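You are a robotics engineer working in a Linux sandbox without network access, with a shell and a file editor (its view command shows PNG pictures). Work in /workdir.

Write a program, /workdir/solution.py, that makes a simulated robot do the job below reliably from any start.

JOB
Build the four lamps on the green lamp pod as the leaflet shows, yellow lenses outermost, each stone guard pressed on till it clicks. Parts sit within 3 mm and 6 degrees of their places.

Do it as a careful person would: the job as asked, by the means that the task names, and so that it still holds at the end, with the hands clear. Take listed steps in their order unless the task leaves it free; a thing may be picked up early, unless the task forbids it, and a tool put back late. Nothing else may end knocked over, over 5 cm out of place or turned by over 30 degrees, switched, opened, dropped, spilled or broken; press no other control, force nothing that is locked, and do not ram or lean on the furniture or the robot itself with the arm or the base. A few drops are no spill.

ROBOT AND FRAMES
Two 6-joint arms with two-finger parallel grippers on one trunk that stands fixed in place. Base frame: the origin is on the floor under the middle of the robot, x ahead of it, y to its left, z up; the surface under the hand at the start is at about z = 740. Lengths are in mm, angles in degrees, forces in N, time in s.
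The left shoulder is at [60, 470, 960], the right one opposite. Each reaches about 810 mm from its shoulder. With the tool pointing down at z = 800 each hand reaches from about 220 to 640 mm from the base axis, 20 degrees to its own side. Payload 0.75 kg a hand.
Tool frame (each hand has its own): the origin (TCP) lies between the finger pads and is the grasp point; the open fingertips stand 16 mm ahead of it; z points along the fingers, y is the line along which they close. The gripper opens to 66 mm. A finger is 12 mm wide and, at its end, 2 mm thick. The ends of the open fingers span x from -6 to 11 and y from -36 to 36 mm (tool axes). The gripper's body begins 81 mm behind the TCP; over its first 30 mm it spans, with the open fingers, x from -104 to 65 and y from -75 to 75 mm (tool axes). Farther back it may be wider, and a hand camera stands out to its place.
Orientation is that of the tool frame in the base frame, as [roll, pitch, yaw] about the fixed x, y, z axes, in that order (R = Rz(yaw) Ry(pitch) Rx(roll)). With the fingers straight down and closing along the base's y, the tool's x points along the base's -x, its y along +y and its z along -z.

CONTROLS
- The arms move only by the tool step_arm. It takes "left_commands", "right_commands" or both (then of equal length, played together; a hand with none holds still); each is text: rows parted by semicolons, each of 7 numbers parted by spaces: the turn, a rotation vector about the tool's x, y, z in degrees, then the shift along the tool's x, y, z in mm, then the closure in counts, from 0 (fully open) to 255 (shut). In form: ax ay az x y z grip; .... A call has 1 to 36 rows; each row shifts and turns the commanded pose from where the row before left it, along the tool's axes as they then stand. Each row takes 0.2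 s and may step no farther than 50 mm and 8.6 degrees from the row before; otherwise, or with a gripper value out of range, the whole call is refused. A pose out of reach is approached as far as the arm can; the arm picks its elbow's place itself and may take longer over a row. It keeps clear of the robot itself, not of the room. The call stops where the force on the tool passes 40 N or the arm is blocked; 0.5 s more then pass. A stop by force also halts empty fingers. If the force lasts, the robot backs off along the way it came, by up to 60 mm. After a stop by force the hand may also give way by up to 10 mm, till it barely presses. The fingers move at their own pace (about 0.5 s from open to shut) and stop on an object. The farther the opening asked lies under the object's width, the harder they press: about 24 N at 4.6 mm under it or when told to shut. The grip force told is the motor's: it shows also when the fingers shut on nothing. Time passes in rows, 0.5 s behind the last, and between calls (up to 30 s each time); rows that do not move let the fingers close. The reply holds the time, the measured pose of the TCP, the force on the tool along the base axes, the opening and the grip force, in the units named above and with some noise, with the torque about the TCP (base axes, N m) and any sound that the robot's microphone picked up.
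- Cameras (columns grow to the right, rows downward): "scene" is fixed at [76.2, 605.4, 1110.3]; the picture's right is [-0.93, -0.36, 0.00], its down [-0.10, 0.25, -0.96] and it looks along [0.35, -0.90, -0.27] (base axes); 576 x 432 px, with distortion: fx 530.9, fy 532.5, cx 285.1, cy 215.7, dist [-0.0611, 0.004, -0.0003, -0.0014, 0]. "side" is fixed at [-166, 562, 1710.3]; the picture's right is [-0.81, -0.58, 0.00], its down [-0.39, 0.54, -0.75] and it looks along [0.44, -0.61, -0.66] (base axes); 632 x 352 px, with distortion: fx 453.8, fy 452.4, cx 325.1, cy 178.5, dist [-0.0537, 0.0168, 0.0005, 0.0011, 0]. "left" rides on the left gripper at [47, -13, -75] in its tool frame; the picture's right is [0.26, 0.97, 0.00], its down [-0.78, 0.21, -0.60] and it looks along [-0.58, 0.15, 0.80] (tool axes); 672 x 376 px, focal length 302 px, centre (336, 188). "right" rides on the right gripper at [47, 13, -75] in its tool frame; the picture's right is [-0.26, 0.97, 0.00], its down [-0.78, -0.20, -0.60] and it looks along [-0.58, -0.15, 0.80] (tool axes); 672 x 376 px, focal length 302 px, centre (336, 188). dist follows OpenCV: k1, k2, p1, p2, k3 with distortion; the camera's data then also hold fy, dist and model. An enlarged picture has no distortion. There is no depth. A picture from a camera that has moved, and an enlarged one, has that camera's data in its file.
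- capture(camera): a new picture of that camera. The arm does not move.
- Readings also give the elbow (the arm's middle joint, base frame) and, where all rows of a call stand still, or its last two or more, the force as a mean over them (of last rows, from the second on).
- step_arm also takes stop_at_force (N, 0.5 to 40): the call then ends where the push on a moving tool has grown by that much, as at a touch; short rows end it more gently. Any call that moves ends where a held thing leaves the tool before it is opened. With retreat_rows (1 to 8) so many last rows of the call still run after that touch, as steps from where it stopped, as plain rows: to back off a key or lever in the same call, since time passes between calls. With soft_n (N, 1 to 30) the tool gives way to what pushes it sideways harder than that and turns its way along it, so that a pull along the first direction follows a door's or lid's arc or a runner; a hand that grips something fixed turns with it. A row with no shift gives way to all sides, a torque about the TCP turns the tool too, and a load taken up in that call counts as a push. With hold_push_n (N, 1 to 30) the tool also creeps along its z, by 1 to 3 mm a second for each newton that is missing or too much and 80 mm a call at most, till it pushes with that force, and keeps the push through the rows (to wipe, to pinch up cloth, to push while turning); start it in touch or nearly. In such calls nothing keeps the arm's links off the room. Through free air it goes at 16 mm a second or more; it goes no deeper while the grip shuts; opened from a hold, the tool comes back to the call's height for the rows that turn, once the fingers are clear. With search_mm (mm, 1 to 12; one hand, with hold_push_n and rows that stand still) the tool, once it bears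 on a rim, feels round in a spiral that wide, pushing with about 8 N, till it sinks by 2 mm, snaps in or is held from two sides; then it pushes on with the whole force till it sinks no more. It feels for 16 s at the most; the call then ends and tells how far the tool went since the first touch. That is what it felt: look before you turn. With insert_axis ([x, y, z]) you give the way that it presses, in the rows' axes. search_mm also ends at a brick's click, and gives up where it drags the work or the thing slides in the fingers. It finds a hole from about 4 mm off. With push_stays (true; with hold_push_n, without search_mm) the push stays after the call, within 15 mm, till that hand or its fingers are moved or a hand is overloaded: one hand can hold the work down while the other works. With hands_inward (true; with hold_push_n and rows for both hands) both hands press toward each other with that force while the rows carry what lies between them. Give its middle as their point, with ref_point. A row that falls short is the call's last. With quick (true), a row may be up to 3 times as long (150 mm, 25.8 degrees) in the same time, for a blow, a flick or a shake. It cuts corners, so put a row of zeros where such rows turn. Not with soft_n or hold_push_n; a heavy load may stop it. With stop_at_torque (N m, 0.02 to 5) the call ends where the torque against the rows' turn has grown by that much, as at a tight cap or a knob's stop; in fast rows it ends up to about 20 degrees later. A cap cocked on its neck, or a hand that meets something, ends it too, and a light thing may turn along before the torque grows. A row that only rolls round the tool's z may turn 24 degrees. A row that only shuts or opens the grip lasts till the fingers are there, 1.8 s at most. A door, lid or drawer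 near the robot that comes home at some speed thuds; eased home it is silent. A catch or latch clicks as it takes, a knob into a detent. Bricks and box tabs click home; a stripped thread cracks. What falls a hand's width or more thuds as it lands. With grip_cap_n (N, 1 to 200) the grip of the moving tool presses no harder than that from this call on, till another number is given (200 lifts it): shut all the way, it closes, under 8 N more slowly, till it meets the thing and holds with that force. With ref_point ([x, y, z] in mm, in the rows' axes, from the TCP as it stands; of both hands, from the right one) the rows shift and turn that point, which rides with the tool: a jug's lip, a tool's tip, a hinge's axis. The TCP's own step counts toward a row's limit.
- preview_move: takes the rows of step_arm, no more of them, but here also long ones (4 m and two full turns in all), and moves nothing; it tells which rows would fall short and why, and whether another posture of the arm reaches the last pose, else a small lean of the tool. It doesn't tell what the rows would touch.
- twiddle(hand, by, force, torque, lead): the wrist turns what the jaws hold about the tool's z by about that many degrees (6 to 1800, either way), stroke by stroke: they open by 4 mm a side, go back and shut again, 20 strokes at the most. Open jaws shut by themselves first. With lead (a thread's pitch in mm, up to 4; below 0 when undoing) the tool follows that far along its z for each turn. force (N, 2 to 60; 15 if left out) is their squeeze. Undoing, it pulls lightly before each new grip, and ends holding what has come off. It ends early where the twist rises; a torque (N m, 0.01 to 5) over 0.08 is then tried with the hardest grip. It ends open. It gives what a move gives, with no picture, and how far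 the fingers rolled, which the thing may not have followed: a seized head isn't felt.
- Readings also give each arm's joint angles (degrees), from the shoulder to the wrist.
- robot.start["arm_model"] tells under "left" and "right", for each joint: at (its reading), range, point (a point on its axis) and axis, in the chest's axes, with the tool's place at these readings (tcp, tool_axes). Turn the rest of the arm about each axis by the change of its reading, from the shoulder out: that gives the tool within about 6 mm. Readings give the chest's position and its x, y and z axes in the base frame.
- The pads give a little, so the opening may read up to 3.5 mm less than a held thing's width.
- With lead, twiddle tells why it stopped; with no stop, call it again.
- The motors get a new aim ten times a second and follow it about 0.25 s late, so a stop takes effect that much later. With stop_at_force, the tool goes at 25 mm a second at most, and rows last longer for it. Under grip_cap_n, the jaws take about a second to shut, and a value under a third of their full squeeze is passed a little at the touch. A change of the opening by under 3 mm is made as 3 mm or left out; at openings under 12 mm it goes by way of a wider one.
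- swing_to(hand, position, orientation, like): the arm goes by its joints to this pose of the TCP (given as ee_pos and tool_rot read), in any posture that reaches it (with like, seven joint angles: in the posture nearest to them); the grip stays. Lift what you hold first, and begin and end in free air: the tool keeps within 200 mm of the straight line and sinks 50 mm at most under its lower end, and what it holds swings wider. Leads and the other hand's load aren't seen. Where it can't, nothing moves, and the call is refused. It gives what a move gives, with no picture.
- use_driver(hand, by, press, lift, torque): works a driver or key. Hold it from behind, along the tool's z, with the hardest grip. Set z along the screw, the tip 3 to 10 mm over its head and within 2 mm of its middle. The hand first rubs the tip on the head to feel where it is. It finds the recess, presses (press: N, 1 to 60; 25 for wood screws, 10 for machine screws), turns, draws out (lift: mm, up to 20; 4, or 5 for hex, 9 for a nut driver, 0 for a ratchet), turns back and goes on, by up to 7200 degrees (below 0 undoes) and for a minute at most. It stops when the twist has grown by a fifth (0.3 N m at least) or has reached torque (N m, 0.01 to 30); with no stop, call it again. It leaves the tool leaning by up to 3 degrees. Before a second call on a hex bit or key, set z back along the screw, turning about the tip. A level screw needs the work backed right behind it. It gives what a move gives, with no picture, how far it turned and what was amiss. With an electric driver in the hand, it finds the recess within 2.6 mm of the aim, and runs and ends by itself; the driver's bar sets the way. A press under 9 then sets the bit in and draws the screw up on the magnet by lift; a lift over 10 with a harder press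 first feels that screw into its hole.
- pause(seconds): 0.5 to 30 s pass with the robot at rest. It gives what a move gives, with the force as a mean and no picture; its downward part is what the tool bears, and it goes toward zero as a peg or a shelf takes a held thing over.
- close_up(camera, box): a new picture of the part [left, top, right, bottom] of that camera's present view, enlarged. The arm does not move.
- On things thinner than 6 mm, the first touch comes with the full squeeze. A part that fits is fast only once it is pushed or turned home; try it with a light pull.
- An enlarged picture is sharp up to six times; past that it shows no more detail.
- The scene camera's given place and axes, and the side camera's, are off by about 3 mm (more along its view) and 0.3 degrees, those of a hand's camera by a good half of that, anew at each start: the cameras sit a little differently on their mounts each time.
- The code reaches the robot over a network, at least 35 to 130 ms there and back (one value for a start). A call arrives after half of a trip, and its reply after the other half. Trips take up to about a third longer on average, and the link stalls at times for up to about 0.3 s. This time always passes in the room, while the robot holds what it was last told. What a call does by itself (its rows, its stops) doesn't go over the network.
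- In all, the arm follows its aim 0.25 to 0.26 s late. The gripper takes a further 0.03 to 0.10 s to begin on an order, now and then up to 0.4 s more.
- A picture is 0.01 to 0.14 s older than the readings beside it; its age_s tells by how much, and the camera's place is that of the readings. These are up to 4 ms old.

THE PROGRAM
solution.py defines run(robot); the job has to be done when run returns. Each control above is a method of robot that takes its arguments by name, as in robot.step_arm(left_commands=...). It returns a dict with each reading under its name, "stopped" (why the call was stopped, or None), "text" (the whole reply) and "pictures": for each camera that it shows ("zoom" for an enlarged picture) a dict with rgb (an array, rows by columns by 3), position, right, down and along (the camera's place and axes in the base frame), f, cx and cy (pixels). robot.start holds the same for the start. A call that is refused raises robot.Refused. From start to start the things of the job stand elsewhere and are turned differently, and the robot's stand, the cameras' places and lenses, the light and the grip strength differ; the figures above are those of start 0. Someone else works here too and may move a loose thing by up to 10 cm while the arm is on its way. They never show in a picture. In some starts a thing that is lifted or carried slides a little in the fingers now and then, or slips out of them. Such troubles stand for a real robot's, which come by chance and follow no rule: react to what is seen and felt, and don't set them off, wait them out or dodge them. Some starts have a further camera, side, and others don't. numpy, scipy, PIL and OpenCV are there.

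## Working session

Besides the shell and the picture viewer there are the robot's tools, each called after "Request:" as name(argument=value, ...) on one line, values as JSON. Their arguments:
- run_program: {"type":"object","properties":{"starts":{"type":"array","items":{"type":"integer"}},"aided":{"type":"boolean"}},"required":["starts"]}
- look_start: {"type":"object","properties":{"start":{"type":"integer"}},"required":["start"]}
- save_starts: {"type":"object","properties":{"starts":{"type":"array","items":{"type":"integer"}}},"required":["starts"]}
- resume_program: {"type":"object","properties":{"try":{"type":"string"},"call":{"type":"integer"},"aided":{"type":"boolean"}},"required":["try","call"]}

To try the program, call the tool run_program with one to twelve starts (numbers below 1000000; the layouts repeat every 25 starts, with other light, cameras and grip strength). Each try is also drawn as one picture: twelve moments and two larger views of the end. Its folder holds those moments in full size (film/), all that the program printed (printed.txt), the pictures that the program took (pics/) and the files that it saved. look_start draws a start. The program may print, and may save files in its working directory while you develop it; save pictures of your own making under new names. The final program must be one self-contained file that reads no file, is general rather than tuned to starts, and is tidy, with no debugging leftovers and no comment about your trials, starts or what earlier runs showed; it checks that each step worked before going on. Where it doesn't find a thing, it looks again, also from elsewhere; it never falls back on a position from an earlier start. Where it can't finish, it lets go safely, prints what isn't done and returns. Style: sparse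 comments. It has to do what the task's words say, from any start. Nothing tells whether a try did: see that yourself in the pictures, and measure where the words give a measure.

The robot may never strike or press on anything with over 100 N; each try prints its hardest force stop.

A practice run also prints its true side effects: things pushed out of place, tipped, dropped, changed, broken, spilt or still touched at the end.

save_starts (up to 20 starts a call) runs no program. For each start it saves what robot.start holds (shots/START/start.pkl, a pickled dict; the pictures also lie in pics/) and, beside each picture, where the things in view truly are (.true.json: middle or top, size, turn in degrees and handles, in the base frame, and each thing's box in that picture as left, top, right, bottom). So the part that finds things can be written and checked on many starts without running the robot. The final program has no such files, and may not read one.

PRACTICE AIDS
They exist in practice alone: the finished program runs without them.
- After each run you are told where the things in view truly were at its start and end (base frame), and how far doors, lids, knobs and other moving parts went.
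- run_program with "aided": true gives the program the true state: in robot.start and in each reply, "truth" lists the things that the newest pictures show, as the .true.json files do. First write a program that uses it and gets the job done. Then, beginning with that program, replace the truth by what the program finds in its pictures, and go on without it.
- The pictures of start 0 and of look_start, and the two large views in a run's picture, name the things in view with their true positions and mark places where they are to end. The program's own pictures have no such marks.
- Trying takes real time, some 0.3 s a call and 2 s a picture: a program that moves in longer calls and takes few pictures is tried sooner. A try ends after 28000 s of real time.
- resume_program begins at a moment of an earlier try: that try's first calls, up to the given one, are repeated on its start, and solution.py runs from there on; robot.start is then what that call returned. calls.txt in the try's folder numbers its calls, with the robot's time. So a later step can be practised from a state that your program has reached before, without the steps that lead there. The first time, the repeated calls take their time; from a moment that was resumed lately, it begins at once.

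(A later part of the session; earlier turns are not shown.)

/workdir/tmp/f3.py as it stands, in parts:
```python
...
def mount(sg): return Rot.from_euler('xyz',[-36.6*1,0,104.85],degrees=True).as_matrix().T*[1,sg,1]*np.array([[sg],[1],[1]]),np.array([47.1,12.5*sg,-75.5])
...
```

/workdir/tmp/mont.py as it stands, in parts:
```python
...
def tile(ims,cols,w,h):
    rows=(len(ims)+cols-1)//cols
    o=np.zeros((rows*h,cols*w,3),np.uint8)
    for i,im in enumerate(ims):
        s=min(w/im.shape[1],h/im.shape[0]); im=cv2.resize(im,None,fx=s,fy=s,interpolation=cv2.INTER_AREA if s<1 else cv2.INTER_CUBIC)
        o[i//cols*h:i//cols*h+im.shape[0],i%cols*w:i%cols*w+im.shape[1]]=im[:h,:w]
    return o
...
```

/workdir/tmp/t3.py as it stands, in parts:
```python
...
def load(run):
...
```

```bash
cd /workdir; cat > dev/a_geo.py <<'E'
import cv2
import numpy as np
from scipy.optimize import least_squares
from scipy.spatial.transform import Rotation

UP = np.array([0., 0., 1.])
TABLE = 740.
POD_TOP = TABLE + 20
SOCKETS = np.array([-81., -27., 27., 81.])
JOINTS = [0, 1, 3, 4, 5, 6]
norm = np.linalg.norm


def rot(v):
    return cv2.Rodrigues(np.radians(np.asarray(v, float)))[0]


def rotvec(R):
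    return Rotation.from_matrix(R).as_rotvec(degrees=True)


def frame(p=(0, 0, 0), R=np.eye(3)):
    T = np.eye(4)
    T[:3, :3], T[:3, 3] = R, p
    return T


def twist(d):
    return frame(d[:3], rot(d[3:]))


def untwist(T):
    return np.r_[T[:3, 3], rotvec(T[:3, :3])]


def inv(T):
    return frame(-T[:3, 3] @ T[:3, :3], T[:3, :3].T)


def apply(T, X):
    return np.asarray(X) @ T[:3, :3].T + T[:3, 3]


def moved(T, d):
    return frame(T[:3, 3] + d, T[:3, :3])


def attitude(azimuth, lean):
    """Fingers down, their tips leaning out toward the azimuth."""
    return rot([0, 0, azimuth]) @ rot([0, 180 - lean, 0])


def tilt(T):
    return np.degrees(np.arccos(np.clip(T[2, 2], -1, 1)))


def ring(r, h, n=48):
    a = np.linspace(0, 2 * np.pi, n, endpoint=False)
    return np.c_[r * np.cos(a), r * np.sin(a), np.full(n, float(h))]


class Chain:
    def __init__(self, model, chest):
        self.at = np.array(model['at'])[JOINTS]
        self.range = np.array(model['range'])[JOINTS]
        self.points = np.array(model['point'])[JOINTS] + chest
        axes = np.array(model['axis'])[JOINTS]
        self.axes = axes / norm(axes, axis=1)[:, None]
        self.tool = frame(np.array(model['tcp']) + chest, Rotation.from_matrix(np.array(model['tool_axes']).T).as_matrix())

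    def links(self, q):
        T, axes, points = np.eye(4), [], []
        for a, p, d in zip(self.axes, self.points, q - self.at):
            axes.append(T[:3, :3] @ a)
            points.append(apply(T, p))
            R = rot(a * d)
            T = T @ frame(p - R @ p, R)
        return T @ self.tool, np.array(axes), np.array(points)

    def fk(self, q):
        return self.links(q)[0]

    def ik(self, goal, q):
        q = np.array(q, float)
        for _ in range(40):
            T, axes, points = self.links(q)
            jac = np.vstack([np.radians(np.cross(axes, T[:3, 3] - points)).T, axes.T])
            error = np.r_[goal[:3, 3] - T[:3, 3], rotvec(goal[:3, :3] @ T[:3, :3].T)]
            step = np.linalg.solve(jac.T @ jac + 1e-4 * np.eye(6), jac.T @ error)
            size = abs(step).max()
            q += step * min(1, 20 / max(size, 1e-9))
            if size < 1e-3:
                break
        return q

E
cat > dev/b_vis.py <<'E'

# Colour weights whose sum falls across an edge from inside to outside; ANY takes either sense.
ANY = (0, 0, 0)
DARK = (-.4, -.4, -.4)
LIGHT = (.4, .4, .4)
RED = (1, 0, 0)
BLUE = (0, 0, 1)
AMBER = (.6, .2, -1)


class Shape:
    """A body of revolution: its convex profile and further circles that show as edges."""

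    def __init__(self, profile, contrast, circles=()):
        self.profile, self.contrast, self.circles = profile, contrast, circles
        self.radius = max(r for r, h in profile)
        self.height = max(h for r, h in profile)
        self.cloud = np.vstack([ring(r, h, 64) for r, h in profile])

    def outline(self, T):
        cam = apply(T, self.cloud)
        flat = (cam[:, :2] / cam[:, 2:] * 1000).astype(np.float32)
        hull = cv2.convexHull(flat, returnPoints=False).ravel()
        hull = np.r_[hull, hull[0]]
        length = np.r_[0, np.cumsum(norm(np.diff(flat[hull], axis=0), axis=1))]
        at = np.linspace(0, length[-1], 72, endpoint=False)
        X = np.column_stack([np.interp(at, length, self.cloud[hull, i]) for i in range(3)])
        parts = [(X, np.roll(X, -1, 0) - np.roll(X, 1, 0), self.contrast)]
        eye = inv(T)[:3, 3]
        for r, h, near_only, contrast in self.circles:
            X = ring(r, h)
            if near_only:
                X = X[X[:, :2] @ eye[:2] > r * r + .25 * r * norm(eye[:2])]
            parts.append((X, np.cross(X, UP) * np.sign(eye[2] - h), contrast))
        return parts


class Flat:
    """Fixed edges, each as points, directions and contrast."""

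    def __init__(self, parts):
        self.parts = parts

    def outline(self, T):
        return self.parts


def discs(offsets):
    X = ring(15, 0)
    return Flat([(X + [0, y, 0], np.cross(X, UP), RED) for y in offsets])


def finger_edges(width, side):
    """The tip's corners and the directions of the two edges that run back from them."""
    y = side * width / 2
    return (np.array([8.35, y + side * 2.6, 15.7]), np.array([.207, side * .414, -1]),
            np.array([8.35, y, 15.7]), np.array([-1.3, y, 15.8]), np.array([-.356, side * .097, -1]))


def finger_outline(width):
    parts = []
    for side in (-1, 1):
        outer, along_outer, near, far, along_far = finger_edges(width, side)
        for start, span, n, sense in ((outer, along_outer * 30, 24, 1), (far, along_far * 45, 24, -1), (near, far - near, 8, -1)):
            k = np.linspace(.15, .85, n)[:, None]
            parts.append((start + k * span, np.tile(span * sense * side, (n, 1)), DARK))
    return Flat(parts)


def finger_cloud(width, side, length=62):
    outer, along_outer, near, far, along_far = finger_edges(width, side)
    inner = np.array([.207, side * .097, -1])
    back = np.array([-.356, side * .414, -1])
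    return np.array([outer, near, far, outer + length * along_outer, near + length * inner,
                     far + length * along_far, far + length * back])


POD = discs(SOCKETS)
SOCKET = discs([0])
SHAPES = {
    'reflector': Shape([(15, 0), (15, 13)], ANY, [(15, 13, False, BLUE)]),
    'yellow': Shape([(17.5, 0), (17.5, 9), (16.5, 10), (6, 11)], AMBER),
    'white': Shape([(17.5, 0), (17.5, 9), (16.5, 10), (6, 11)], ANY, [(17.2, 9.5, True, BLUE)]),
    'guard': Shape([(21, 0), (21, 21)], DARK, [(15, 21, False, ANY)]),
}


class Fit:
    def __init__(self, view, local, cover, seen, cov, edges):
        self.local, self.cover, self.seen, self.cov, self.edges = local, cover, seen, cov, edges
        self.world = view.pose @ local
        self.p = self.world[:3, 3]


class View:
    """One picture of a hand camera, with the camera's pose and what the fingers hide."""

    def __init__(self, picture, pose, mount, width, q):
        self.pose, self.mount, self.width, self.q = pose, mount, width, q
        self.f = picture['f']
        self.centre = np.array([picture['cx'], picture['cy']]) - .5
        self.raw = picture['rgb']
        self.rgb = cv2.GaussianBlur(self.raw.astype(np.float32), (0, 0), .8)
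        self.size = np.array(self.raw.shape[1::-1])
        self.noise = 1.5 + 2 * np.median(norm(self.rgb[2:] - self.rgb[:-2], axis=2))
        self.hidden = np.zeros(self.raw.shape[:2], np.uint8)

    def hide(self, cloud, margin):
        hull = cv2.convexHull(np.clip(self.project(cloud), -5000, 5000).astype(np.int32))
        cv2.fillConvexPoly(self.hidden, hull, 1)
        cv2.polylines(self.hidden, [hull], True, 1, 2 * margin)

    def hide_fingers(self, margin=3):
        for side in (-1, 1):
            self.hide(apply(inv(self.mount), finger_cloud(self.width, side)), margin)

    def project(self, cam):
        return cam[..., :2] / np.maximum(cam[..., 2:], 1) * self.f + self.centre

    def pixel(self, X):
        return self.project(apply(inv(self.pose), X))

    def ground(self, uv, z):
        uv = np.asarray(uv, float)
        rays = np.concatenate([(uv - self.centre) / self.f, np.ones_like(uv[..., :1])], -1) @ self.pose[:3, :3].T
        return self.pose[:3, 3] + rays * (z - self.pose[2, 3]) / np.minimum(rays[..., 2:], -.05)

    def visible(self, uv):
        inside = ((uv > 3) & (uv < self.size - 4)).all(-1)
        at = np.clip(uv, 0, self.size - 1).astype(int)
        return inside & (self.hidden[at[..., 1], at[..., 0]] == 0)

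    def sample(self, uv):
        uv = uv.astype(np.float32)
        return cv2.remap(self.rgb, uv[..., 0], uv[..., 1], cv2.INTER_LINEAR, borderMode=cv2.BORDER_REPLICATE)

    def strength(self, uv, normal, contrast, reach=1.):
        drop = self.sample(uv - reach * normal) - self.sample(uv + reach * normal)
        return np.where(contrast.any(-1), (drop * contrast).sum(-1), .7 * norm(drop, axis=-1))

    def outline(self, model, T):
        parts = model.outline(T)
        X = np.vstack([p[0] for p in parts])
        along = np.vstack([p[1] for p in parts])
        contrast = np.vstack([np.tile(p[2], (len(p[0]), 1)) for p in parts]).astype(np.float32)
        uv = self.project(apply(T, X))
        d = self.project(apply(T, X + .01 * along)) - uv
        return X, uv, np.c_[d[:, 1], -d[:, 0]] / (norm(d, axis=1)[:, None] + 1e-9), contrast

    def search(self, model, T, steps):
        """The best supported of the poses T @ step."""
        X, _, normal, contrast = self.outline(model, T)
        poses = T @ steps
        uv = self.project(X @ poses[:, :3, :3].transpose(0, 2, 1) + poses[:, None, :3, 3])
        edge = np.maximum(self.strength(uv, normal, contrast, 2.), 0)
        score = np.where(self.visible(uv), edge / (edge + 3 * self.noise), .3)
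        return poses[score.mean(1).argmax()]

    def fit(self, model, prior, sigma, start=None, ranges=(6, 4, 2.5, 2)):
        """Pull the model's outline onto the edges. Poses are in the camera's frame; sigma is in the body's."""
        T = prior if start is None else start
        weight = np.diag(np.asarray(sigma, float) ** -2)
        for reach in ranges:
            X, uv, normal, contrast = self.outline(model, T)
            shown = self.visible(uv)
            s = np.arange(-reach - 1.5, reach + 1.6, .5)
            line = uv[:, None] + s[:, None] * normal[:, None]
            edge = self.strength(line, normal[:, None], contrast[:, None]) * self.visible(line)
            peak = (edge[:, 1:-1] >= edge[:, :-2]) & (edge[:, 1:-1] > edge[:, 2:]) & (edge[:, :-2] * edge[:, 2:] > 0)
            merit = np.sqrt(np.maximum(edge[:, 1:-1], 0)) * peak * np.exp(-.5 * (s[1:-1] / reach) ** 2)
            i, rows = merit.argmax(1) + 1, np.arange(len(X))
            a, b, c = edge[rows, i - 1], edge[rows, i], edge[rows, i + 1]
            found = shown & (merit.max(1) > 0) & (b > self.noise)
            target = uv + normal * (s[i] + .25 * (c - a) / np.maximum(2 * b - a - c, 1e-6))[:, None]
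            X, normal, target, trust = X[found], normal[found], target[found], (b / (b + 2 * self.noise))[found]

            def gaps(pose):
                return ((self.project(apply(pose, X)) - target) * normal).sum(1)

            for scale in (reach, reach / 2, reach / 4):
                gap = gaps(T)
                jac = np.column_stack([(gaps(T @ twist(d)) - gap) / .01 for d in .01 * np.eye(6)])
                w = trust / (1 + (gap / scale) ** 2) ** 2
                cov = np.linalg.inv(jac.T * w @ jac + weight)
                T = T @ twist(-cov @ (jac.T * w @ gap + weight @ untwist(inv(prior) @ T)))
        good = abs(gaps(T)) < 1
        return Fit(self, T, good.sum() / max(shown.sum(), 1), shown.mean(), cov, (uv[shown], target[good]))


def grid(*spans):
    """Poses over all combinations of (half range, step) along and about the axes."""
    axes = [np.arange(-round(r / s), round(r / s) + 1) * s for r, s in spans] + [[0]] * (6 - len(spans))
    d = np.stack(np.meshgrid(*axes), -1).reshape(-1, 6)
    steps = np.tile(np.eye(4), (len(d), 1, 1))
    steps[:, :3, :3] = Rotation.from_rotvec(d[:, 3:], degrees=True).as_matrix()
    steps[:, :3, 3] = d[:, :3]
    return steps


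def find_pod(view):
    """The pose of a green thing on the table with four light discs in a row, or None."""
    r, g, b = view.rgb.transpose(2, 0, 1)
    green = ((g > 1.25 * r + 3) & (g > 1.05 * b)).astype(np.uint8)
    contours, tree = cv2.findContours(green, cv2.RETR_CCOMP, cv2.CHAIN_APPROX_NONE)
    holes = {}
    for contour, node in zip(contours, tree[0] if contours else []):
        if node[3] >= 0 and len(contour) > 16:
            X = view.ground(contour[:, 0], POD_TOP)[:, :2].astype(np.float32)
            centre, sides, _ = cv2.minAreaRect(X)
            if 21 < min(sides) and max(sides) < 44:
                holes.setdefault(node[3], []).append(centre)
    best = None
    for centres in holes.values():
        if len(centres) != 4:
            continue
        centres = np.array(centres)
        middle = centres.mean(0)
        axis = np.linalg.svd(centres - middle)[2][0]
        axis *= np.sign(axis[1])
        along = np.sort((centres - middle) @ axis)
        scale = along @ SOCKETS / (SOCKETS @ SOCKETS)
        if not .8 < scale < 1.25 or abs(along / scale - SOCKETS).max() > 6:
            continue
        prior = inv(view.pose) @ frame([*middle, POD_TOP], rot([0, 0, np.degrees(np.arctan2(-axis[0], axis[1]))]))
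        prior[:3, 3] /= scale
        fit = view.fit(POD, prior, [20, 20, 20, 5, 5, 5], ranges=(5, 4, 3, 2, 2))
        if fit.cover > .7 and tilt(fit.world) < 15 and (best is None or fit.p[0] < best.p[0]):
            best = fit
    return best

E
cat > dev/c_arm.py <<'E'

class Arm:
    """Moves one arm in a frame that is calibrated on what its camera sees."""

    MIDDLE = np.array([0, 30, 75, 0, 65, 0.])
    # Joint offsets, joint gains, shift of the whole arm.
    SIGMA = np.r_[[3.] * 6, [.015] * 6, 1, 1, 4]

    def __init__(self, robot, side):
        self.robot, self.side = robot, side
        self.sign = 1 if side == 'right' else -1
        self.chain = Chain(robot.start['arm_model'][side], np.array(robot.start['chest position']))
        self.shoulder = self.chain.points[1]
        self.read(robot.start)
        self.command, self.grip = self.reading.copy(), 0
        self.stated_mount = inv(self.reading) @ self.camera_of(robot.start['pictures'][side])
        self.mount = frame([47.1, 12.5 * self.sign, -75.5], Rotation.from_euler('xyz', [-36.6, 0, 90 + 14.85 * self.sign], degrees=True).as_matrix())
        self.model = np.zeros(15)
        self.pod_sights, self.part_sights = [], []
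        self.lag = np.array([.3, 0, -.5, 0, 0, 0])

    @staticmethod
    def camera_of(picture):
        R = Rotation.from_matrix(np.array([picture['right'], picture['down'], picture['along']]).T).as_matrix()
        return frame(picture['position'], R)

    def read(self, reply):
        key = self.side + '_'
        self.reply = reply
        self.reading = frame(reply[key + 'ee_pos'], Rotation.from_euler('xyz', reply[key + 'tool_rot'], degrees=True).as_matrix())
        self.q = self.chain.ik(self.reading, np.array(reply[key + 'joint angles'])[JOINTS])
        self.width, self.force = reply[key + 'width'], np.array(reply[key + 'force'])

    def true_pose(self, q, model=None):
        m = self.model if model is None else model
        return moved(self.chain.fk(q + m[:6] + m[6:12] * (q - self.MIDDLE)), m[12:])

    @property
    def pose(self):
        return self.true_pose(self.q)

    def azimuth(self, p):
        return np.degrees(np.arctan2(p[1] - self.shoulder[1], p[0] - self.shoulder[0]))

    def joints_for(self, T):
        m, az = self.model, self.azimuth(T[:3, 3])
        yaw = np.degrees(np.arctan2(-T[0, 1], T[1, 1]))
        turn = (az - yaw + 180) % 360 - 180
        q = self.chain.ik(moved(T, -m[12:]), [az + 90 * (1 - self.sign) / 2 * 2 * 0 + self.base_zero, 25, 85, 0, 70, turn])
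        return (q - m[:6] + m[6:12] * self.MIDDLE) / (1 + m[6:12])

    @property
    def base_zero(self):
        a = self.chain.axes[1]
        return self.chain.at[0] - np.degrees(np.arctan2(-a[0], a[1]))

    def margin(self, T):
        """How many degrees the joints keep from their limits at this pose; negative if out of reach."""
        q = self.joints_for(T)
        if norm(untwist(inv(T) @ self.true_pose(q))) > .5:
            return -99
        return min((q - self.chain.range[:, 0]).min(), (self.chain.range[:, 1] - q).min(), q[2] - 8, q[4] - 12)

    def aim_for(self, T):
        return self.chain.fk(self.joints_for(T) + self.lag)

    def send(self, commands, hold=0, step=40, **options):
        """Play commanded poses, in the frame of the readings."""
        rows = []
        for T in commands:
            d = untwist(inv(self.command) @ T)
            n = int(max(1, np.ceil(norm(d[:3]) / step), np.ceil(norm(d[3:]) / 8)))
            rows += [[*d[3:] / n, *d[:3] @ rot(d[3:] * i / n) / n] for i in range(n)]
            self.command = T
        rows += [[0] * 6] * hold
        for i in range(0, len(rows), 36):
            text = ';'.join(' '.join('%.4f' % v for v in row) + ' %d' % self.grip for row in rows[i:i + 36])
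            self.read(self.robot.step_arm(**{self.side + '_commands': text}, **options))
            if self.reply['stopped']:
                break
        return self.reply

    def go(self, *poses, **options):
        return self.send([self.aim_for(T) for T in poses], **options)

    def shift(self, d, **options):
        return self.send([moved(self.command, d)], **options)

    def open_to(self, width, hold=3):
        self.grip = int(np.clip(round(255 * (1 - width / 66)), 0, 255))
        return self.send([], hold=hold)

    def glide(self, command, beyond=()):
        """End on a command with every joint moving its usual way, so that friction leaves the same lag each time."""
        back = rot([0, 0, self.azimuth(command[:3, 3])]) @ [-8, -8, 8]
        path = [moved(self.command, 18 * UP)] if norm(self.command[:3, 3] - command[:3, 3]) < 25 else []
        path += [moved(command, 1.5 * back + 8 * UP)] + [moved(command, k * back) for k in (1.5, 1, .6, .35, .2, .1, .05, 0)]
        return self.send(path + [moved(command, d) for d in beyond], hold=2)

    def settle(self, T, point=(0, 0, 0), tolerance=1., tries=4):
        """Bring a point of the tool to where it lies at pose T."""
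        command = self.aim_for(T)
        for i in range(tries):
            self.glide(command)
            error = apply(T, point) - apply(self.pose, point)
            self.lag += .5 * (self.chain.ik(command, self.q) - self.q - self.lag)
            self.trace.append(error)
            if norm(error[:2]) < tolerance and abs(error[2]) < 2 * tolerance:
                break
            command = moved(command, error)
        return error

    trace = []

    def look(self, at=None, zoom=1.):
        """A picture, or an enlarged one round a point."""
        if at is None:
            picture = self.robot.capture(camera=self.side)['pictures'][self.side]
        else:
            cam = apply(inv(self.pose @ self.mount), at)
            full, half = np.array([672, 376]), np.array([336, 188]) / zoom
            centre = np.clip(cam[:2] / cam[2] * 301.5 + full / 2, half, full - half)
            box = [int(round(v)) for v in np.r_[centre - half, centre + half]]
            picture = self.robot.close_up(camera=self.side, box=box)['pictures']['zoom']
        self.q = self.chain.ik(self.camera_of(picture) @ inv(self.stated_mount), self.q)
        return View(picture, self.pose @ self.mount, self.mount, self.width, self.q)

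    def viewpoint(self, target, distance, azimuth, lean, above=22):
        """The tool's pose that shows the target in the free upper part of the picture."""
        R = attitude(azimuth, lean)
        ray = np.array([0, -np.sin(np.radians(above)), np.cos(np.radians(above))]) * distance
        return frame(target - R @ apply(self.mount, ray), R)

    def measure_mount(self, view):
        model, prior = finger_outline(view.width), inv(self.mount)
        start = view.search(model, prior, grid((5, .5), (5, .5), (6, 1.5)))
        return view.fit(model, prior, [2, 2, 2, .12, .12, .12], start)

    def calibrate(self, pod, free):
        """Fit the joints' errors, and the pod's place if free, to all sightings. Returns the pod's pose."""
        def place(x):
            return pod @ twist([x[15], x[16], 0, 0, 0, x[17]])

        def errors(x):
            out = [x[:15] / self.SIGMA, x[15:] / ([50, 50, 10] if free else [.5, .5, .2])]
            for q, local, root in self.pod_sights:
                out.append(root @ untwist(inv(self.true_pose(q, x[:15]) @ self.mount @ local) @ place(x)))
            for q, local in self.part_sights:
                T = self.true_pose(q, x[:15]) @ self.mount @ local
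                out.append([(T[2, 3] - TABLE) / 1., *np.degrees(T[:2, 2]) / 1.2])
            return np.concatenate(out)

        result = least_squares(errors, np.r_[self.model, 0, 0, 0], x_scale=np.r_[self.SIGMA, 3, 3, 1], loss='soft_l1', f_scale=2, max_nfev=25)
        self.model, self.result = result.x[:15], result
        return place(result.x) if free else pod

    def note_pod(self, view, fit):
        cov = fit.cov * .25 + np.diag([.3, .3, .3, .15, .15, .15]) ** 2
        self.pod_sights.append((view.q, fit.local, np.linalg.cholesky(np.linalg.inv(cov)).T))

E
cat > dev/dbg.py <<'E'

import pickle
np.set_printoptions(precision=2, suppress=True, linewidth=220)
LOG = []
def keep(tag, view, **kw):
    LOG.append(dict(tag=tag, pic=dict(rgb=view.raw, f=view.f, cx=view.centre[0] + .5, cy=view.centre[1] + .5), pose=view.pose, mount=view.mount, width=view.width, q=view.q, **kw))
def draw(view, *fits):
    im = cv2.resize(view.raw[:, :, ::-1], None, fx=2, fy=2, interpolation=cv2.INTER_CUBIC)
    cs, _ = cv2.findContours(cv2.resize(view.hidden, None, fx=2, fy=2), cv2.RETR_LIST, cv2.CHAIN_APPROX_NONE); cv2.drawContours(im, cs, -1, (255, 120, 0), 1)
    for f in fits:
        if f is None: continue
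        for p in f.edges[0]: cv2.circle(im, (int(p[0] * 2 + 1), int(p[1] * 2 + 1)), 2, (0, 0, 255), -1)
        for p in f.edges[1]: cv2.circle(im, (int(p[0] * 2 + 1), int(p[1] * 2 + 1)), 2, (0, 255, 0), -1)
    return im
def dump():
    pickle.dump(LOG, open('log.pkl', 'wb'))
def extra(r):
    return {k: v for k, v in r.items() if not (k.startswith(('left_', 'right_', 'chest', 'right joints', 'left joints')) or k in ('text', 'truth', 'pictures', 'time')) and v is not None}
E
cat > tmp/v1.py <<'E'
import sys
for f in ('a_geo','b_vis','c_arm','dbg'): exec(open(f'dev/{f}.py').read())
sys.path[:0]=['tmp']; from mont import tile
import time
class Rb: pass
log=pickle.load(open('runs/006_start8/log.pkl','rb')); rb=Rb(); rb.start=log[0][4]; A=Arm(rb,'right'); L=Arm(rb,'left'); print(A.base_zero,L.base_zero, untwist(inv(A.mount)@A.stated_mount), untwist(inv(L.mount)@L.stated_mount), A.joints_for(A.pose)-A.q, L.joints_for(L.pose)-L.q)
pics=[l for l in log if l[0]=='pic']; V=[]; ims=[]
for l in pics[:26]:
    p=l[4]['pictures']['right']; q=A.chain.ik(A.camera_of(p)@inv(A.stated_mount),l[2]); v=View(p,A.true_pose(q)@A.mount,A.mount,66,q); t=time.time(); m=A.measure_mount(v); t1=time.time(); v.hide_fingers(8); f=find_pod(v)
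    print('%.2f %.2f'%(t1-t,time.time()-t1),'%.1f'%v.noise,untwist(inv(A.mount)@inv(m.local)),'%.2f'%m.cover,f and (untwist(f.world),round(f.cover,2),np.sqrt(np.diag(f.cov))))
    if f: A.note_pod(v,f); pod=frame([*f.p[:2],760])
    ims.append(draw(v,m,f))
A.mount=inv(m.local); t=time.time(); pod=A.calibrate(pod,True); print(time.time()-t,untwist(pod),A.model,A.result.fun[18:].reshape(-1,6))
cv2.imwrite('tmp/a.png',tile(ims[:6],2,896,501))
E
python tmp/v1.py
```

```text
0.002732365613976384 112.83958173099086 [-0.52 -0.03  0.02 -0.05 -0.05 -0.01] [ 0.02 -0.04 -0.43 -0.   -0.08 -0.  ] [-0. -0.  0.  0. -0. -0.] [-0. -0.  0.  0. -0. -0.]
0.06 0.00 8.6 [ 1.52 -0.55  3.24 -0.01  0.01 -0.09] 0.90 None
0.05 0.00 8.4 [ 1.51 -0.54  3.21 -0.01  0.02 -0.08] 0.90 None
0.05 0.00 8.6 [ 1.51 -0.56  3.23 -0.01  0.01 -0.08] 0.87 None
0.05 0.01 8.5 [ 1.5  -0.52  3.23 -0.01  0.02 -0.08] 0.88 (array([ 554.7 , -161.19,  758.6 ,    5.29,    0.92,   -5.67]), np.float64(1.0), array([0.23, 0.13, 0.27, 0.26, 0.52, 0.23]))
0.05 0.01 8.9 [ 1.49 -0.53  3.24 -0.01  0.03 -0.1 ] 0.98 (array([ 546.26, -159.3 ,  751.13,    4.95,    1.13,   -5.18]), np.float64(1.0), array([0.43, 0.16, 0.49, 0.42, 0.66, 0.37]))
0.04 0.00 8.1 [ 1.51 -0.53  3.23 -0.    0.02 -0.09] 0.95 None
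0.05 0.00 8.5 [ 1.51 -0.54  3.22 -0.01  0.02 -0.08] 0.92 None
0.05 0.01 8.8 [ 1.51 -0.55  3.28 -0.01  0.02 -0.08] 0.98 (array([ 558.77, -149.28,  769.48,    5.21,   -0.47,   -4.99]), np.float64(1.0), array([0.48, 0.24, 0.98, 0.57, 1.1 , 0.29]))
0.05 0.01 8.9 [ 1.5  -0.53  3.21 -0.01  0.02 -0.1 ] 1.00 (array([ 564.87, -151.93,  774.25,    5.18,   -0.31,   -5.36]), np.float64(1.0), array([0.52, 0.44, 1.11, 0.51, 1.08, 0.26]))
0.05 0.01 8.6 [ 1.49 -0.54  3.23 -0.01  0.03 -0.09] 0.95 (array([ 556.33, -150.98,  765.  ,    5.19,   -0.1 ,   -5.01]), np.float64(1.0), array([0.26, 0.14, 0.49, 0.41, 0.87, 0.22]))
0.05 0.00 8.5 [ 1.5  -0.53  3.22 -0.01  0.02 -0.09] 0.97 None
0.05 0.00 8.8 [ 1.5  -0.54  3.23 -0.02  0.02 -0.08] 0.98 None
0.05 0.01 8.6 [ 1.5  -0.53  3.2  -0.01  0.02 -0.1 ] 0.90 (array([ 570.28, -169.72,  770.36,    5.01,    0.5 ,   -6.54]), np.float64(1.0), array([0.61, 0.34, 0.67, 0.34, 0.63, 0.32]))
0.05 0.00 8.1 [ 1.52 -0.52  3.23 -0.01  0.02 -0.08] 0.93 None
0.05 0.00 8.6 [ 1.51 -0.53  3.24 -0.01  0.02 -0.08] 0.93 None
0.05 0.00 8.5 [ 1.49 -0.5   3.2  -0.01  0.02 -0.08] 0.97 None
0.05 0.00 7.9 [ 1.53 -0.52  3.19 -0.02  0.01 -0.06] 0.90 None
0.05 0.00 8.4 [ 1.5  -0.47  3.16 -0.01  0.02 -0.08] 0.92 None
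0.05 0.00 8.5 [ 1.5  -0.56  3.23 -0.01  0.02 -0.07] 0.88 None
0.05 0.01 7.8 [ 1.52 -0.49  3.16 -0.01  0.01 -0.08] 0.91 (array([ 562.56, -154.97,  767.75,    5.13,    0.23,   -5.12]), np.float64(0.99), array([0.08, 0.09, 0.18, 0.16, 0.68, 0.08]))
0.05 0.01 8.3 [ 1.48 -0.49  3.16 -0.01  0.03 -0.1 ] 0.93 (array([ 540.79, -163.18,  742.  ,    4.64,    1.53,   -4.97]), np.float64(1.0), array([0.76, 0.24, 0.72, 0.42, 0.61, 0.45]))
0.05 0.00 8.1 [ 1.54 -0.51  3.2  -0.01  0.01 -0.07] 0.90 None
0.05 0.01 8.9 [ 1.51 -0.52  3.21 -0.01  0.01 -0.09] 0.94 (array([ 571.07, -161.9 ,  774.98,    5.09,    0.03,   -6.13]), np.float64(1.0), array([0.65, 0.54, 0.98, 0.42, 0.83, 0.29]))
0.05 0.00 7.9 [ 1.51 -0.53  3.23 -0.01  0.02 -0.09] 0.95 None
0.05 0.01 8.5 [ 1.5  -0.48  3.19 -0.01  0.02 -0.08] 0.95 (array([ 547.72, -166.88,  748.29,    4.91,    1.5 ,   -5.57]), np.float64(1.0), array([0.42, 0.14, 0.36, 0.29, 0.49, 0.34]))
0.05 0.00 8.2 [ 1.48 -0.53  3.23 -0.01  0.03 -0.1 ] 0.98 None
0.513028621673584 [ 560.84 -172.87  760.      0.      0.     -1.66] [ 0.58  1.31  0.48 -4.64  0.48 -1.54  0.   -0.01 -0.01 -0.   -0.01  0.   -0.01  0.   12.88] [[ 0.31 -0.3   0.31 -0.06  0.86  0.43]
 [ 0.23  0.44  0.33  0.63  2.17  0.32]
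 [ 0.34 -0.03  0.85  0.87  2.09  0.46]
 [ 0.26 -0.03 -0.29  0.67  1.19  0.66]
 [-0.33 -0.86  0.82  0.78  2.05  0.35]
 [ 0.27  0.75 -0.44  0.22 -0.68 -0.4 ]
 [-0.39 -1.52  0.1   0.55  0.12  0.03]
 [ 1.11  0.29  0.03  0.67  2.76  0.07]
 [-0.93  0.59 -1.23  0.28  0.2   0.23]
 [-0.73  0.33 -1.02 -0.05  1.54  0.42]]
```

View /workdir/tmp/a.png

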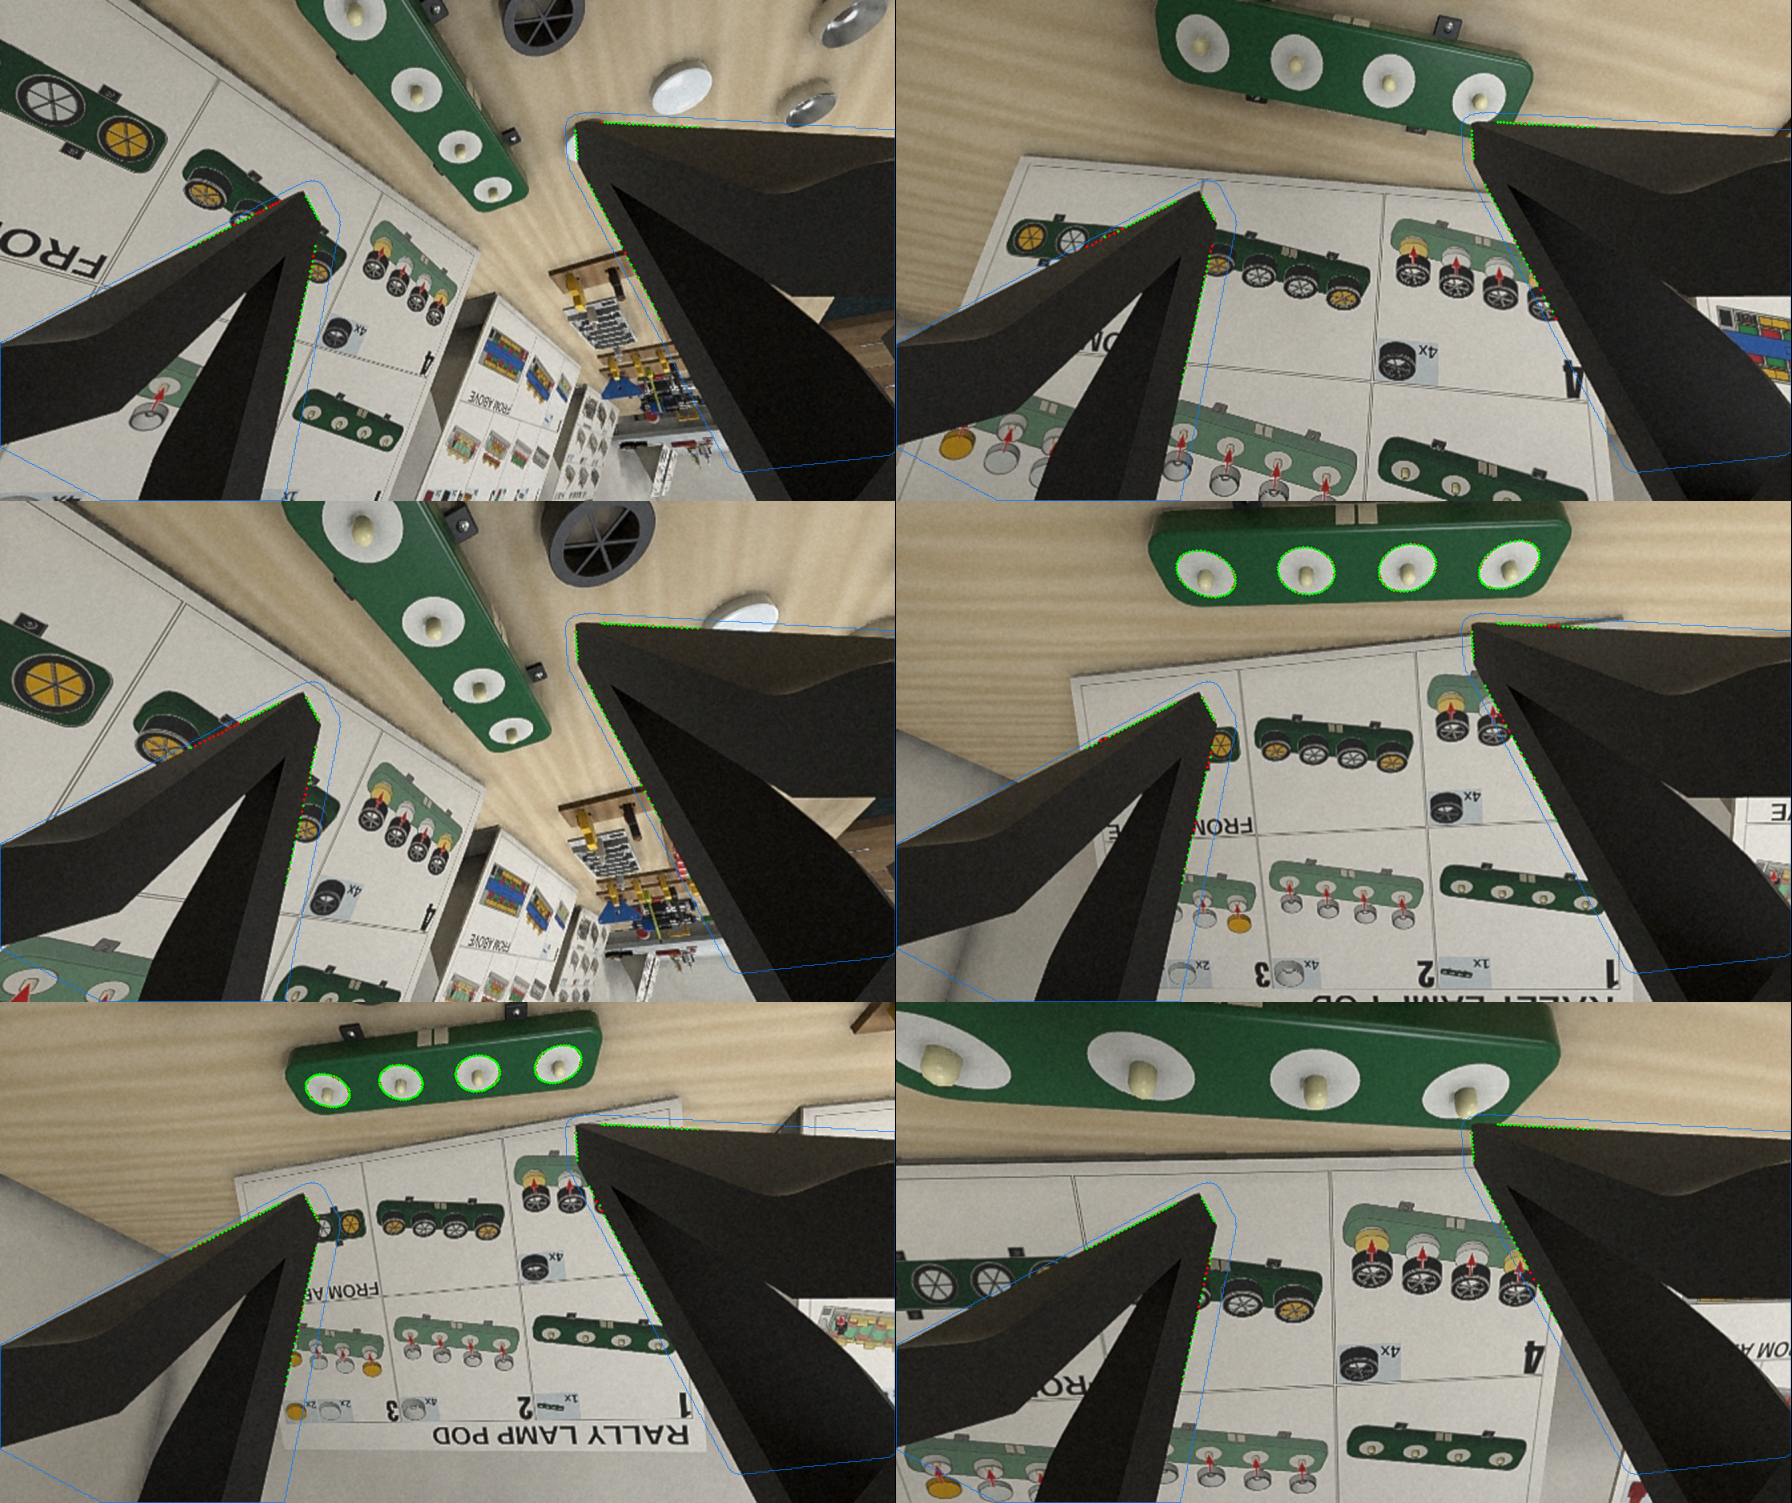

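```bash
cd /workdir; cat > tmp/v2.py <<'E'
import sys
for f in ('a_geo','b_vis','c_arm','dbg'): exec(open(f'dev/{f}.py').read())
class Rb: pass
for run in ('006_start8','006_start4'):
  log=pickle.load(open(f'runs/{run}/log.pkl','rb')); rb=Rb(); rb.start=log[0][4]; A=Arm(rb,'right')
  if run[-1]=='8': print(rb.start['arm_model']['left'], rb.start['left_tool_rot'])
  pics=[l for l in log if l[0]=='pic']; V=[]
  for l in pics[:26]:
    p=l[4]['pictures']['right']; q=A.chain.ik(A.camera_of(p)@inv(A.stated_mount),l[2]); v=View(p,A.true_pose(q)@A.mount,A.mount,66,q); V.append(v)
  A.mount=inv(A.measure_mount(v).local)
  for v in V:
    v.mount=A.mount; v.hide_fingers(); f=find_pod(v)
    if f: A.note_pod(v,f); pod=frame([*f.p[:2],760])
  pod=A.calibrate(pod,True); S=[]
  for v in V:
    v.pose=A.true_pose(v.q)@A.mount; f=v.fit(POD,inv(v.pose)@pod,[10,10,10,3,3,3]); 
    if f.cover>.7: S.append((v,f))
  def F(x,mode):
    P=pod@twist([x[15],x[16],0,0,0,x[17]]); o=[x[:15]/A.SIGMA*.5,x[15:]/[50,50,10,1,1,1,1,.02,1,1,1,.2,.2,.2]*.5]
    for v,f in S:
        T=inv(P)@A.true_pose(v.q,x[:15])@A.mount@twist(x[23:29]*mode[5]); e=f.edges[1]; r=np.c_[(e-v.centre)/(v.f*(1+x[22]*mode[4])),np.ones(len(e))]@T[:3,:3].T; s=-T[2,3]/r[:,2]; X=T[:2,3]+r[:,:2]*s[:,None]
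        k=SOCKETS[abs(X[:,1:]-SOCKETS).argmin(1)]; X[:,1]-=k*(1+x[20]*mode[2]/54); d=norm(X,axis=1); n=X/d[:,None]
        tg=np.c_[-n[:,1],n[:,0],0*d]; W=np.c_[X+np.c_[0*k,k],0*d]; du=norm(v.project(apply(inv(T),W+.01*tg))-v.project(apply(inv(T),W)),axis=1)/.01
        a=v.project(apply(inv(T),W+.01*np.c_[n,0*d]))-v.project(apply(inv(T),W)); b=v.project(apply(inv(T),W+.01*tg))-v.project(apply(inv(T),W)); sc=abs(a[:,0]*b[:,1]-a[:,1]*b[:,0])/norm(b,axis=1)/.01
        near=np.clip(n@(T[:2,3]-[0,0])/abs(T[2,3]),0,9)
        o.append((d-15-x[18]*mode[0]-x[21]*mode[3]*near)*sc-x[19]*mode[1])
    return np.concatenate(o)
  for mode in ((0,0,0,0,0,0),(1,0,0,0,0,0),(1,1,0,0,0,0),(1,1,1,1,0,0),(1,1,1,1,1,1)):
    r=least_squares(F,np.r_[A.model,np.zeros(14)],args=(mode,),loss='soft_l1',f_scale=.3,x_scale='jac',max_nfev=20); print(mode,len(S),'%.1f %.3f'%(r.cost,np.median(abs(r.fun))),r.x[:6],r.x[6:12]*100,r.x[12:15],'r,px,pitch,thick',r.x[18:22],r.x[22]*100,r.x[23:],untwist(pod@twist([r.x[15],r.x[16],0,0,0,r.x[17]]))[[0,1,5]])
E
time python tmp/v2.py
```

```text
{'at': [56.42, 38.61, 0.0, 45.75, 0.07, 97.08, 56.06], 'range': [[-175.0, 175.0], [-104.0, 70.0], [0.0, 0.0], [2.0, 178.0], [-175.0, 175.0], [-105.0, 126.0], [-175.0, 175.0]], 'point': [[60.0, 470.0, -48.1], [60.0, 470.0, 0.0], [60.0, 470.0, 0.0], [189.3, 275.3, 197.3], [299.4, 109.5, 216.9], [354.4, 26.6, 226.7], [352.9, 28.7, 122.0]], 'axis': [[0.0, 0.0, -1.0], [0.8331, 0.5531, 0.0], [0.0, 0.0, 0.0], [0.8331, 0.5531, 0.0], [-0.5504, 0.8291, -0.0983], [0.8332, 0.553, -0.0012], [0.0149, -0.0203, 0.9997]], 'slides': [False, False, False, False, False, False, False], 'tcp': [351.5, 30.6, 27.1], 'tool_axes': [[-0.9999, 0.0055, 0.0142], [0.0058, 0.9998, 0.0202], [-0.0141, 0.0203, -0.9997]]} [178.8, -0.8, 179.7]
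(0, 0, 0, 0, 0, 0) 26 171.4 0.224 [ 0.28  1.13 -0.22 -4.67  0.8  -2.52] [-0.12 -0.51 -0.12 -0.44 -0.05 -0.09] [-0.    0.    7.28] r,px,pitch,thick [0. 0. 0. 0.] 0.0 [0. 0. 0. 0. 0. 0.] [ 565.61 -174.01   -1.08]
(1, 0, 0, 0, 0, 0) 26 135.9 0.181 [ 0.13  0.97 -0.18 -4.67  0.82 -2.54] [-0.06 -0.37 -0.04 -0.4  -0.   -0.08] [-0.   -0.    6.19] r,px,pitch,thick [0.14 0.   0.   0.  ] 0.0 [0. 0. 0. 0. 0. 0.] [ 566.53 -175.06   -1.21]
(1, 1, 0, 0, 0, 0) 26 125.2 0.168 [ 0.13  0.86 -0.14 -4.67  0.84 -2.56] [-0.03 -0.28 -0.   -0.4   0.02 -0.1 ] [-0.  -0.   5.3] r,px,pitch,thick [-0.08  0.29  0.    0.  ] 0.0 [0. 0. 0. 0. 0. 0.] [ 566.49 -174.98   -1.2 ]
(1, 1, 1, 1, 0, 0) 26 119.2 0.165 [ 0.22  0.49  0.04 -4.68  0.98 -2.61] [ 0.77  0.5   0.5  -0.45  0.27 -0.04] [-0.   -0.    4.62] r,px,pitch,thick [ 0.04  0.31  0.41 -0.08] 0.0 [0. 0. 0. 0. 0. 0.] [ 564.7  -172.11   -0.83]
(1, 1, 1, 1, 1, 1) 26 72.4 0.124 [ 0.26  0.72 -0.07 -4.71  0.65 -2.56] [-0.48 -0.33 -0.09 -0.17 -0.09 -0.16] [-0.    0.01  3.95] r,px,pitch,thick [-0.1   0.23 -0.33 -0.04] 0.6406032740500205 [-0.61  0.68  0.28  0.3  -0.02 -0.01] [ 567.66 -175.33   -1.22]
(0, 0, 0, 0, 0, 0) 26 179.7 0.264 [-0.07  0.65 -0.08  0.97 -1.27  1.88] [-0.28 -0.44 -0.19  0.   -0.09  0.01] [-0.   -0.    4.41] r,px,pitch,thick [0. 0. 0. 0.] 0.0 [0. 0. 0. 0. 0. 0.] [ 516.47 -158.06    0.18]
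(1, 0, 0, 0, 0, 0) 26 81.6 0.142 [-0.11  0.34 -0.02  0.96 -1.23  1.81] [-0.16 -0.16 -0.03  0.05  0.01  0.05] [-0.   -0.    2.18] r,px,pitch,thick [0.23 0.   0.   0.  ] 0.0 [0. 0. 0. 0. 0. 0.] [ 516.97 -157.78    0.19]
(1, 1, 0, 0, 0, 0) 26 68.9 0.128 [-0.11  0.31 -0.04  0.96 -1.21  1.81] [-0.15 -0.11  0.01  0.06  0.04  0.03] [-0.    0.    1.89] r,px,pitch,thick [-0.01  0.31  0.    0.  ] 0.0 [0. 0. 0. 0. 0. 0.] [ 517.03 -157.72    0.18]
(1, 1, 1, 1, 0, 0) 26 66.2 0.130 [-0.06  0.47 -0.13  0.96 -1.26  1.82] [-0.45 -0.43 -0.18  0.08 -0.06  0.01] [-0.   -0.    2.29] r,px,pitch,thick [-0.06  0.31 -0.15  0.06] 0.0 [0. 0. 0. 0. 0. 0.] [ 517.45 -157.97    0.12]
(1, 1, 1, 1, 1, 1) 26 50.1 0.112 [-0.14  0.16  0.01  0.96 -1.12  1.82] [ 0.17  0.1   0.23 -0.02  0.14  0.05] [-0.    0.    2.18] r,px,pitch,thick [0.06 0.29 0.24 0.11] -0.04587581487378479 [-0.32 -0.99 -0.14 -0.11  0.03  0.05] [ 516.29 -157.27    0.19]
real	0m31.975s
user	0m46.113s
sys	0m0.248s
```

```bash
cd /workdir; python - <<'E'
s=open('dev/b_vis.py').read()
s=s.replace("""        self.rgb = cv2.GaussianBlur(self.raw.astype(np.float32), (0, 0), .8)
""","""        self.light = cv2.GaussianBlur((self.raw.astype(np.float32) / 255) ** GAMMA, (0, 0), .8)
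        self.rgb = 255 * self.light ** (1 / GAMMA)
""")
s=s.replace("ANY = (0, 0, 0)","GAMMA = 2.2\nANY = (0, 0, 0)")
s=s.replace("""    def sample(self, uv):
        uv = uv.astype(np.float32)
        return cv2.remap(self.rgb, uv[..., 0], uv[..., 1], cv2.INTER_LINEAR, borderMode=cv2.BORDER_REPLICATE)
""","""    def sample(self, uv, linear=False):
        uv = uv.astype(np.float32)
        return cv2.remap(self.light if linear else self.rgb, uv[..., 0], uv[..., 1], cv2.INTER_LINEAR, borderMode=cv2.BORDER_REPLICATE)

    def sharpen(self, uv, normal):
        \"\"\"Edge points moved to where the light, which blurs linearly, changes most.\"\"\"
        s = np.arange(-2, 2.1, .5)
        for _ in range(2):
            line = uv[:, None] + s[:, None] * normal[:, None]
            drop = self.sample(line - .5 * normal[:, None], True) - self.sample(line + .5 * normal[:, None], True)
            drop = (drop * drop[:, 3:6].sum(1, keepdims=True)).sum(2)
            w = np.maximum(drop - .4 * drop.max(1, keepdims=True), 1e-12)
            uv = uv + normal * np.clip(w @ s / w.sum(1), -.6, .6)[:, None]
        return uv
""")
s=s.replace("""            a, b, c = edge[rows, i - 1], edge[rows, i], edge[rows, i + 1]
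""","""            b = edge[rows, i]
""")
s=s.replace("target = uv + normal * (s[i] + .25 * (c - a) / np.maximum(2 * b - a - c, 1e-6))[:, None]","target = self.sharpen(line[rows, i], normal)")
open('dev/b_vis.py','w').write(s)
s=open('dev/c_arm.py').read()
s=s.replace("[az + 90 * (1 - self.sign) / 2 * 2 * 0 + self.base_zero, 25, 85, 0, 70, turn]","[self.sign * az, 25, 85, 0, 70, self.sign * turn]")
a=s.index("    @property\n    def base_zero"); b=s.index("    def margin")
s=s[:a]+s[b:]
open('dev/c_arm.py','w').write(s)
s=open('tmp/v2.py').read()
s=s.replace("((0,0,0,0,0,0),(1,0,0,0,0,0),(1,1,0,0,0,0),(1,1,1,1,0,0),(1,1,1,1,1,1))","((0,0,0,0,0,0),(1,1,0,0,0,0),(1,1,0,0,1,0),(1,1,0,0,0,1),(1,1,0,0,1,1))").replace("if run[-1]=='8': print","if 0: print")
open('tmp/v2.py','w').write(s)
E
time python tmp/v2.py
```

```text
(0, 0, 0, 0, 0, 0) 26 132.3 0.175 [ 0.23  0.96 -0.2  -4.67  0.83 -2.57] [-0.11 -0.39 -0.05 -0.39  0.   -0.09] [ 0.   -0.    5.78] r,px,pitch,thick [0. 0. 0. 0.] 0.0 [0. 0. 0. 0. 0. 0.] [ 566.1  -174.23   -1.11]
(1, 1, 0, 0, 0, 0) 26 125.8 0.166 [ 0.27  0.86 -0.17 -4.67  0.85 -2.58] [-0.08 -0.31 -0.01 -0.38  0.03 -0.1 ] [ 0.   -0.    5.05] r,px,pitch,thick [-0.07  0.14  0.    0.  ] 0.0 [0. 0. 0. 0. 0. 0.] [ 565.94 -173.77   -1.06]
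(1, 1, 0, 0, 1, 0) 26 115.9 0.157 [ 0.24  0.74 -0.06 -4.67  0.89 -2.56] [ 0.27 -0.17  0.06 -0.46  0.06 -0.07] [0.   0.   4.97] r,px,pitch,thick [-0.06  0.14  0.    0.  ] 0.3568219179041438 [0. 0. 0. 0. 0. 0.] [ 565.49 -173.23   -1.02]
(1, 1, 0, 0, 0, 1) 26 73.4 0.126 [ 0.43  0.52  0.07 -4.72  0.7  -2.59] [-0.04  0.02  0.13 -0.22  0.01 -0.09] [-0.    0.01  4.02] r,px,pitch,thick [-0.04  0.13  0.   -0.  ] 3.2802187760342025e-17 [-0.65 -0.02  1.08  0.14 -0.02 -0.01] [ 565.85 -172.8    -0.89]
(1, 1, 0, 0, 1, 1) 26 68.2 0.121 [ 0.18  0.42  0.08 -4.71  0.76 -2.62] [ 0.12  0.26  0.29 -0.23  0.1  -0.1 ] [-0.    0.    3.44] r,px,pitch,thick [-0.01  0.1  -0.    0.  ] 0.5565048448085219 [-0.59  0.29  0.4   0.26 -0.03 -0.01] [ 566.97 -174.59   -1.09]
(0, 0, 0, 0, 0, 0) 26 76.0 0.141 [-0.06  0.49 -0.13  0.97 -1.21  1.82] [-0.24 -0.27 -0.07  0.04 -0.02  0.02] [ 0.   -0.    2.71] r,px,pitch,thick [0. 0. 0. 0.] 0.0 [0. 0. 0. 0. 0. 0.] [ 516.8  -157.52    0.21]
(1, 1, 0, 0, 0, 0) 26 58.8 0.121 [-0.07  0.38 -0.11  0.96 -1.19  1.79] [-0.21 -0.17 -0.01  0.06  0.02  0.02] [-0.   -0.    1.89] r,px,pitch,thick [-0.01  0.12  0.    0.  ] 0.0 [0. 0. 0. 0. 0. 0.] [ 516.96 -157.35    0.22]
(1, 1, 0, 0, 1, 0) 26 56.1 0.118 [-0.04  0.48 -0.2   0.97 -1.19  1.81] [-0.32 -0.25 -0.01  0.09  0.    0.01] [-0.    0.    2.19] r,px,pitch,thick [-0.01  0.12 -0.    0.  ] -0.1093012432426346 [0. 0. 0. 0. 0. 0.] [ 517.2  -157.29    0.19]
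(1, 1, 0, 0, 0, 1) 26 42.4 0.106 [-0.05  0.35 -0.02  0.95 -1.21  1.84] [-0.23 -0.34 -0.09 -0.03 -0.01  0.02] [-0.   -0.    2.69] r,px,pitch,thick [ 0.    0.11 -0.    0.  ] -1.0358175456913337e-17 [-0.43 -0.91  0.2  -0.09  0.04  0.06] [ 516.56 -157.72    0.14]
(1, 1, 0, 0, 1, 1) 26 42.4 0.106 [-0.07  0.35 -0.02  0.95 -1.21  1.84] [-0.23 -0.34 -0.09 -0.03 -0.01  0.02] [ 0.  -0.   2.7] r,px,pitch,thick [ 0.    0.11 -0.   -0.  ] -0.001023009103964519 [-0.43 -0.91  0.21 -0.09  0.04  0.06] [ 516.67 -157.88    0.12]
real	0m28.575s
user	0m40.:00s
sys	0m0.304s
```

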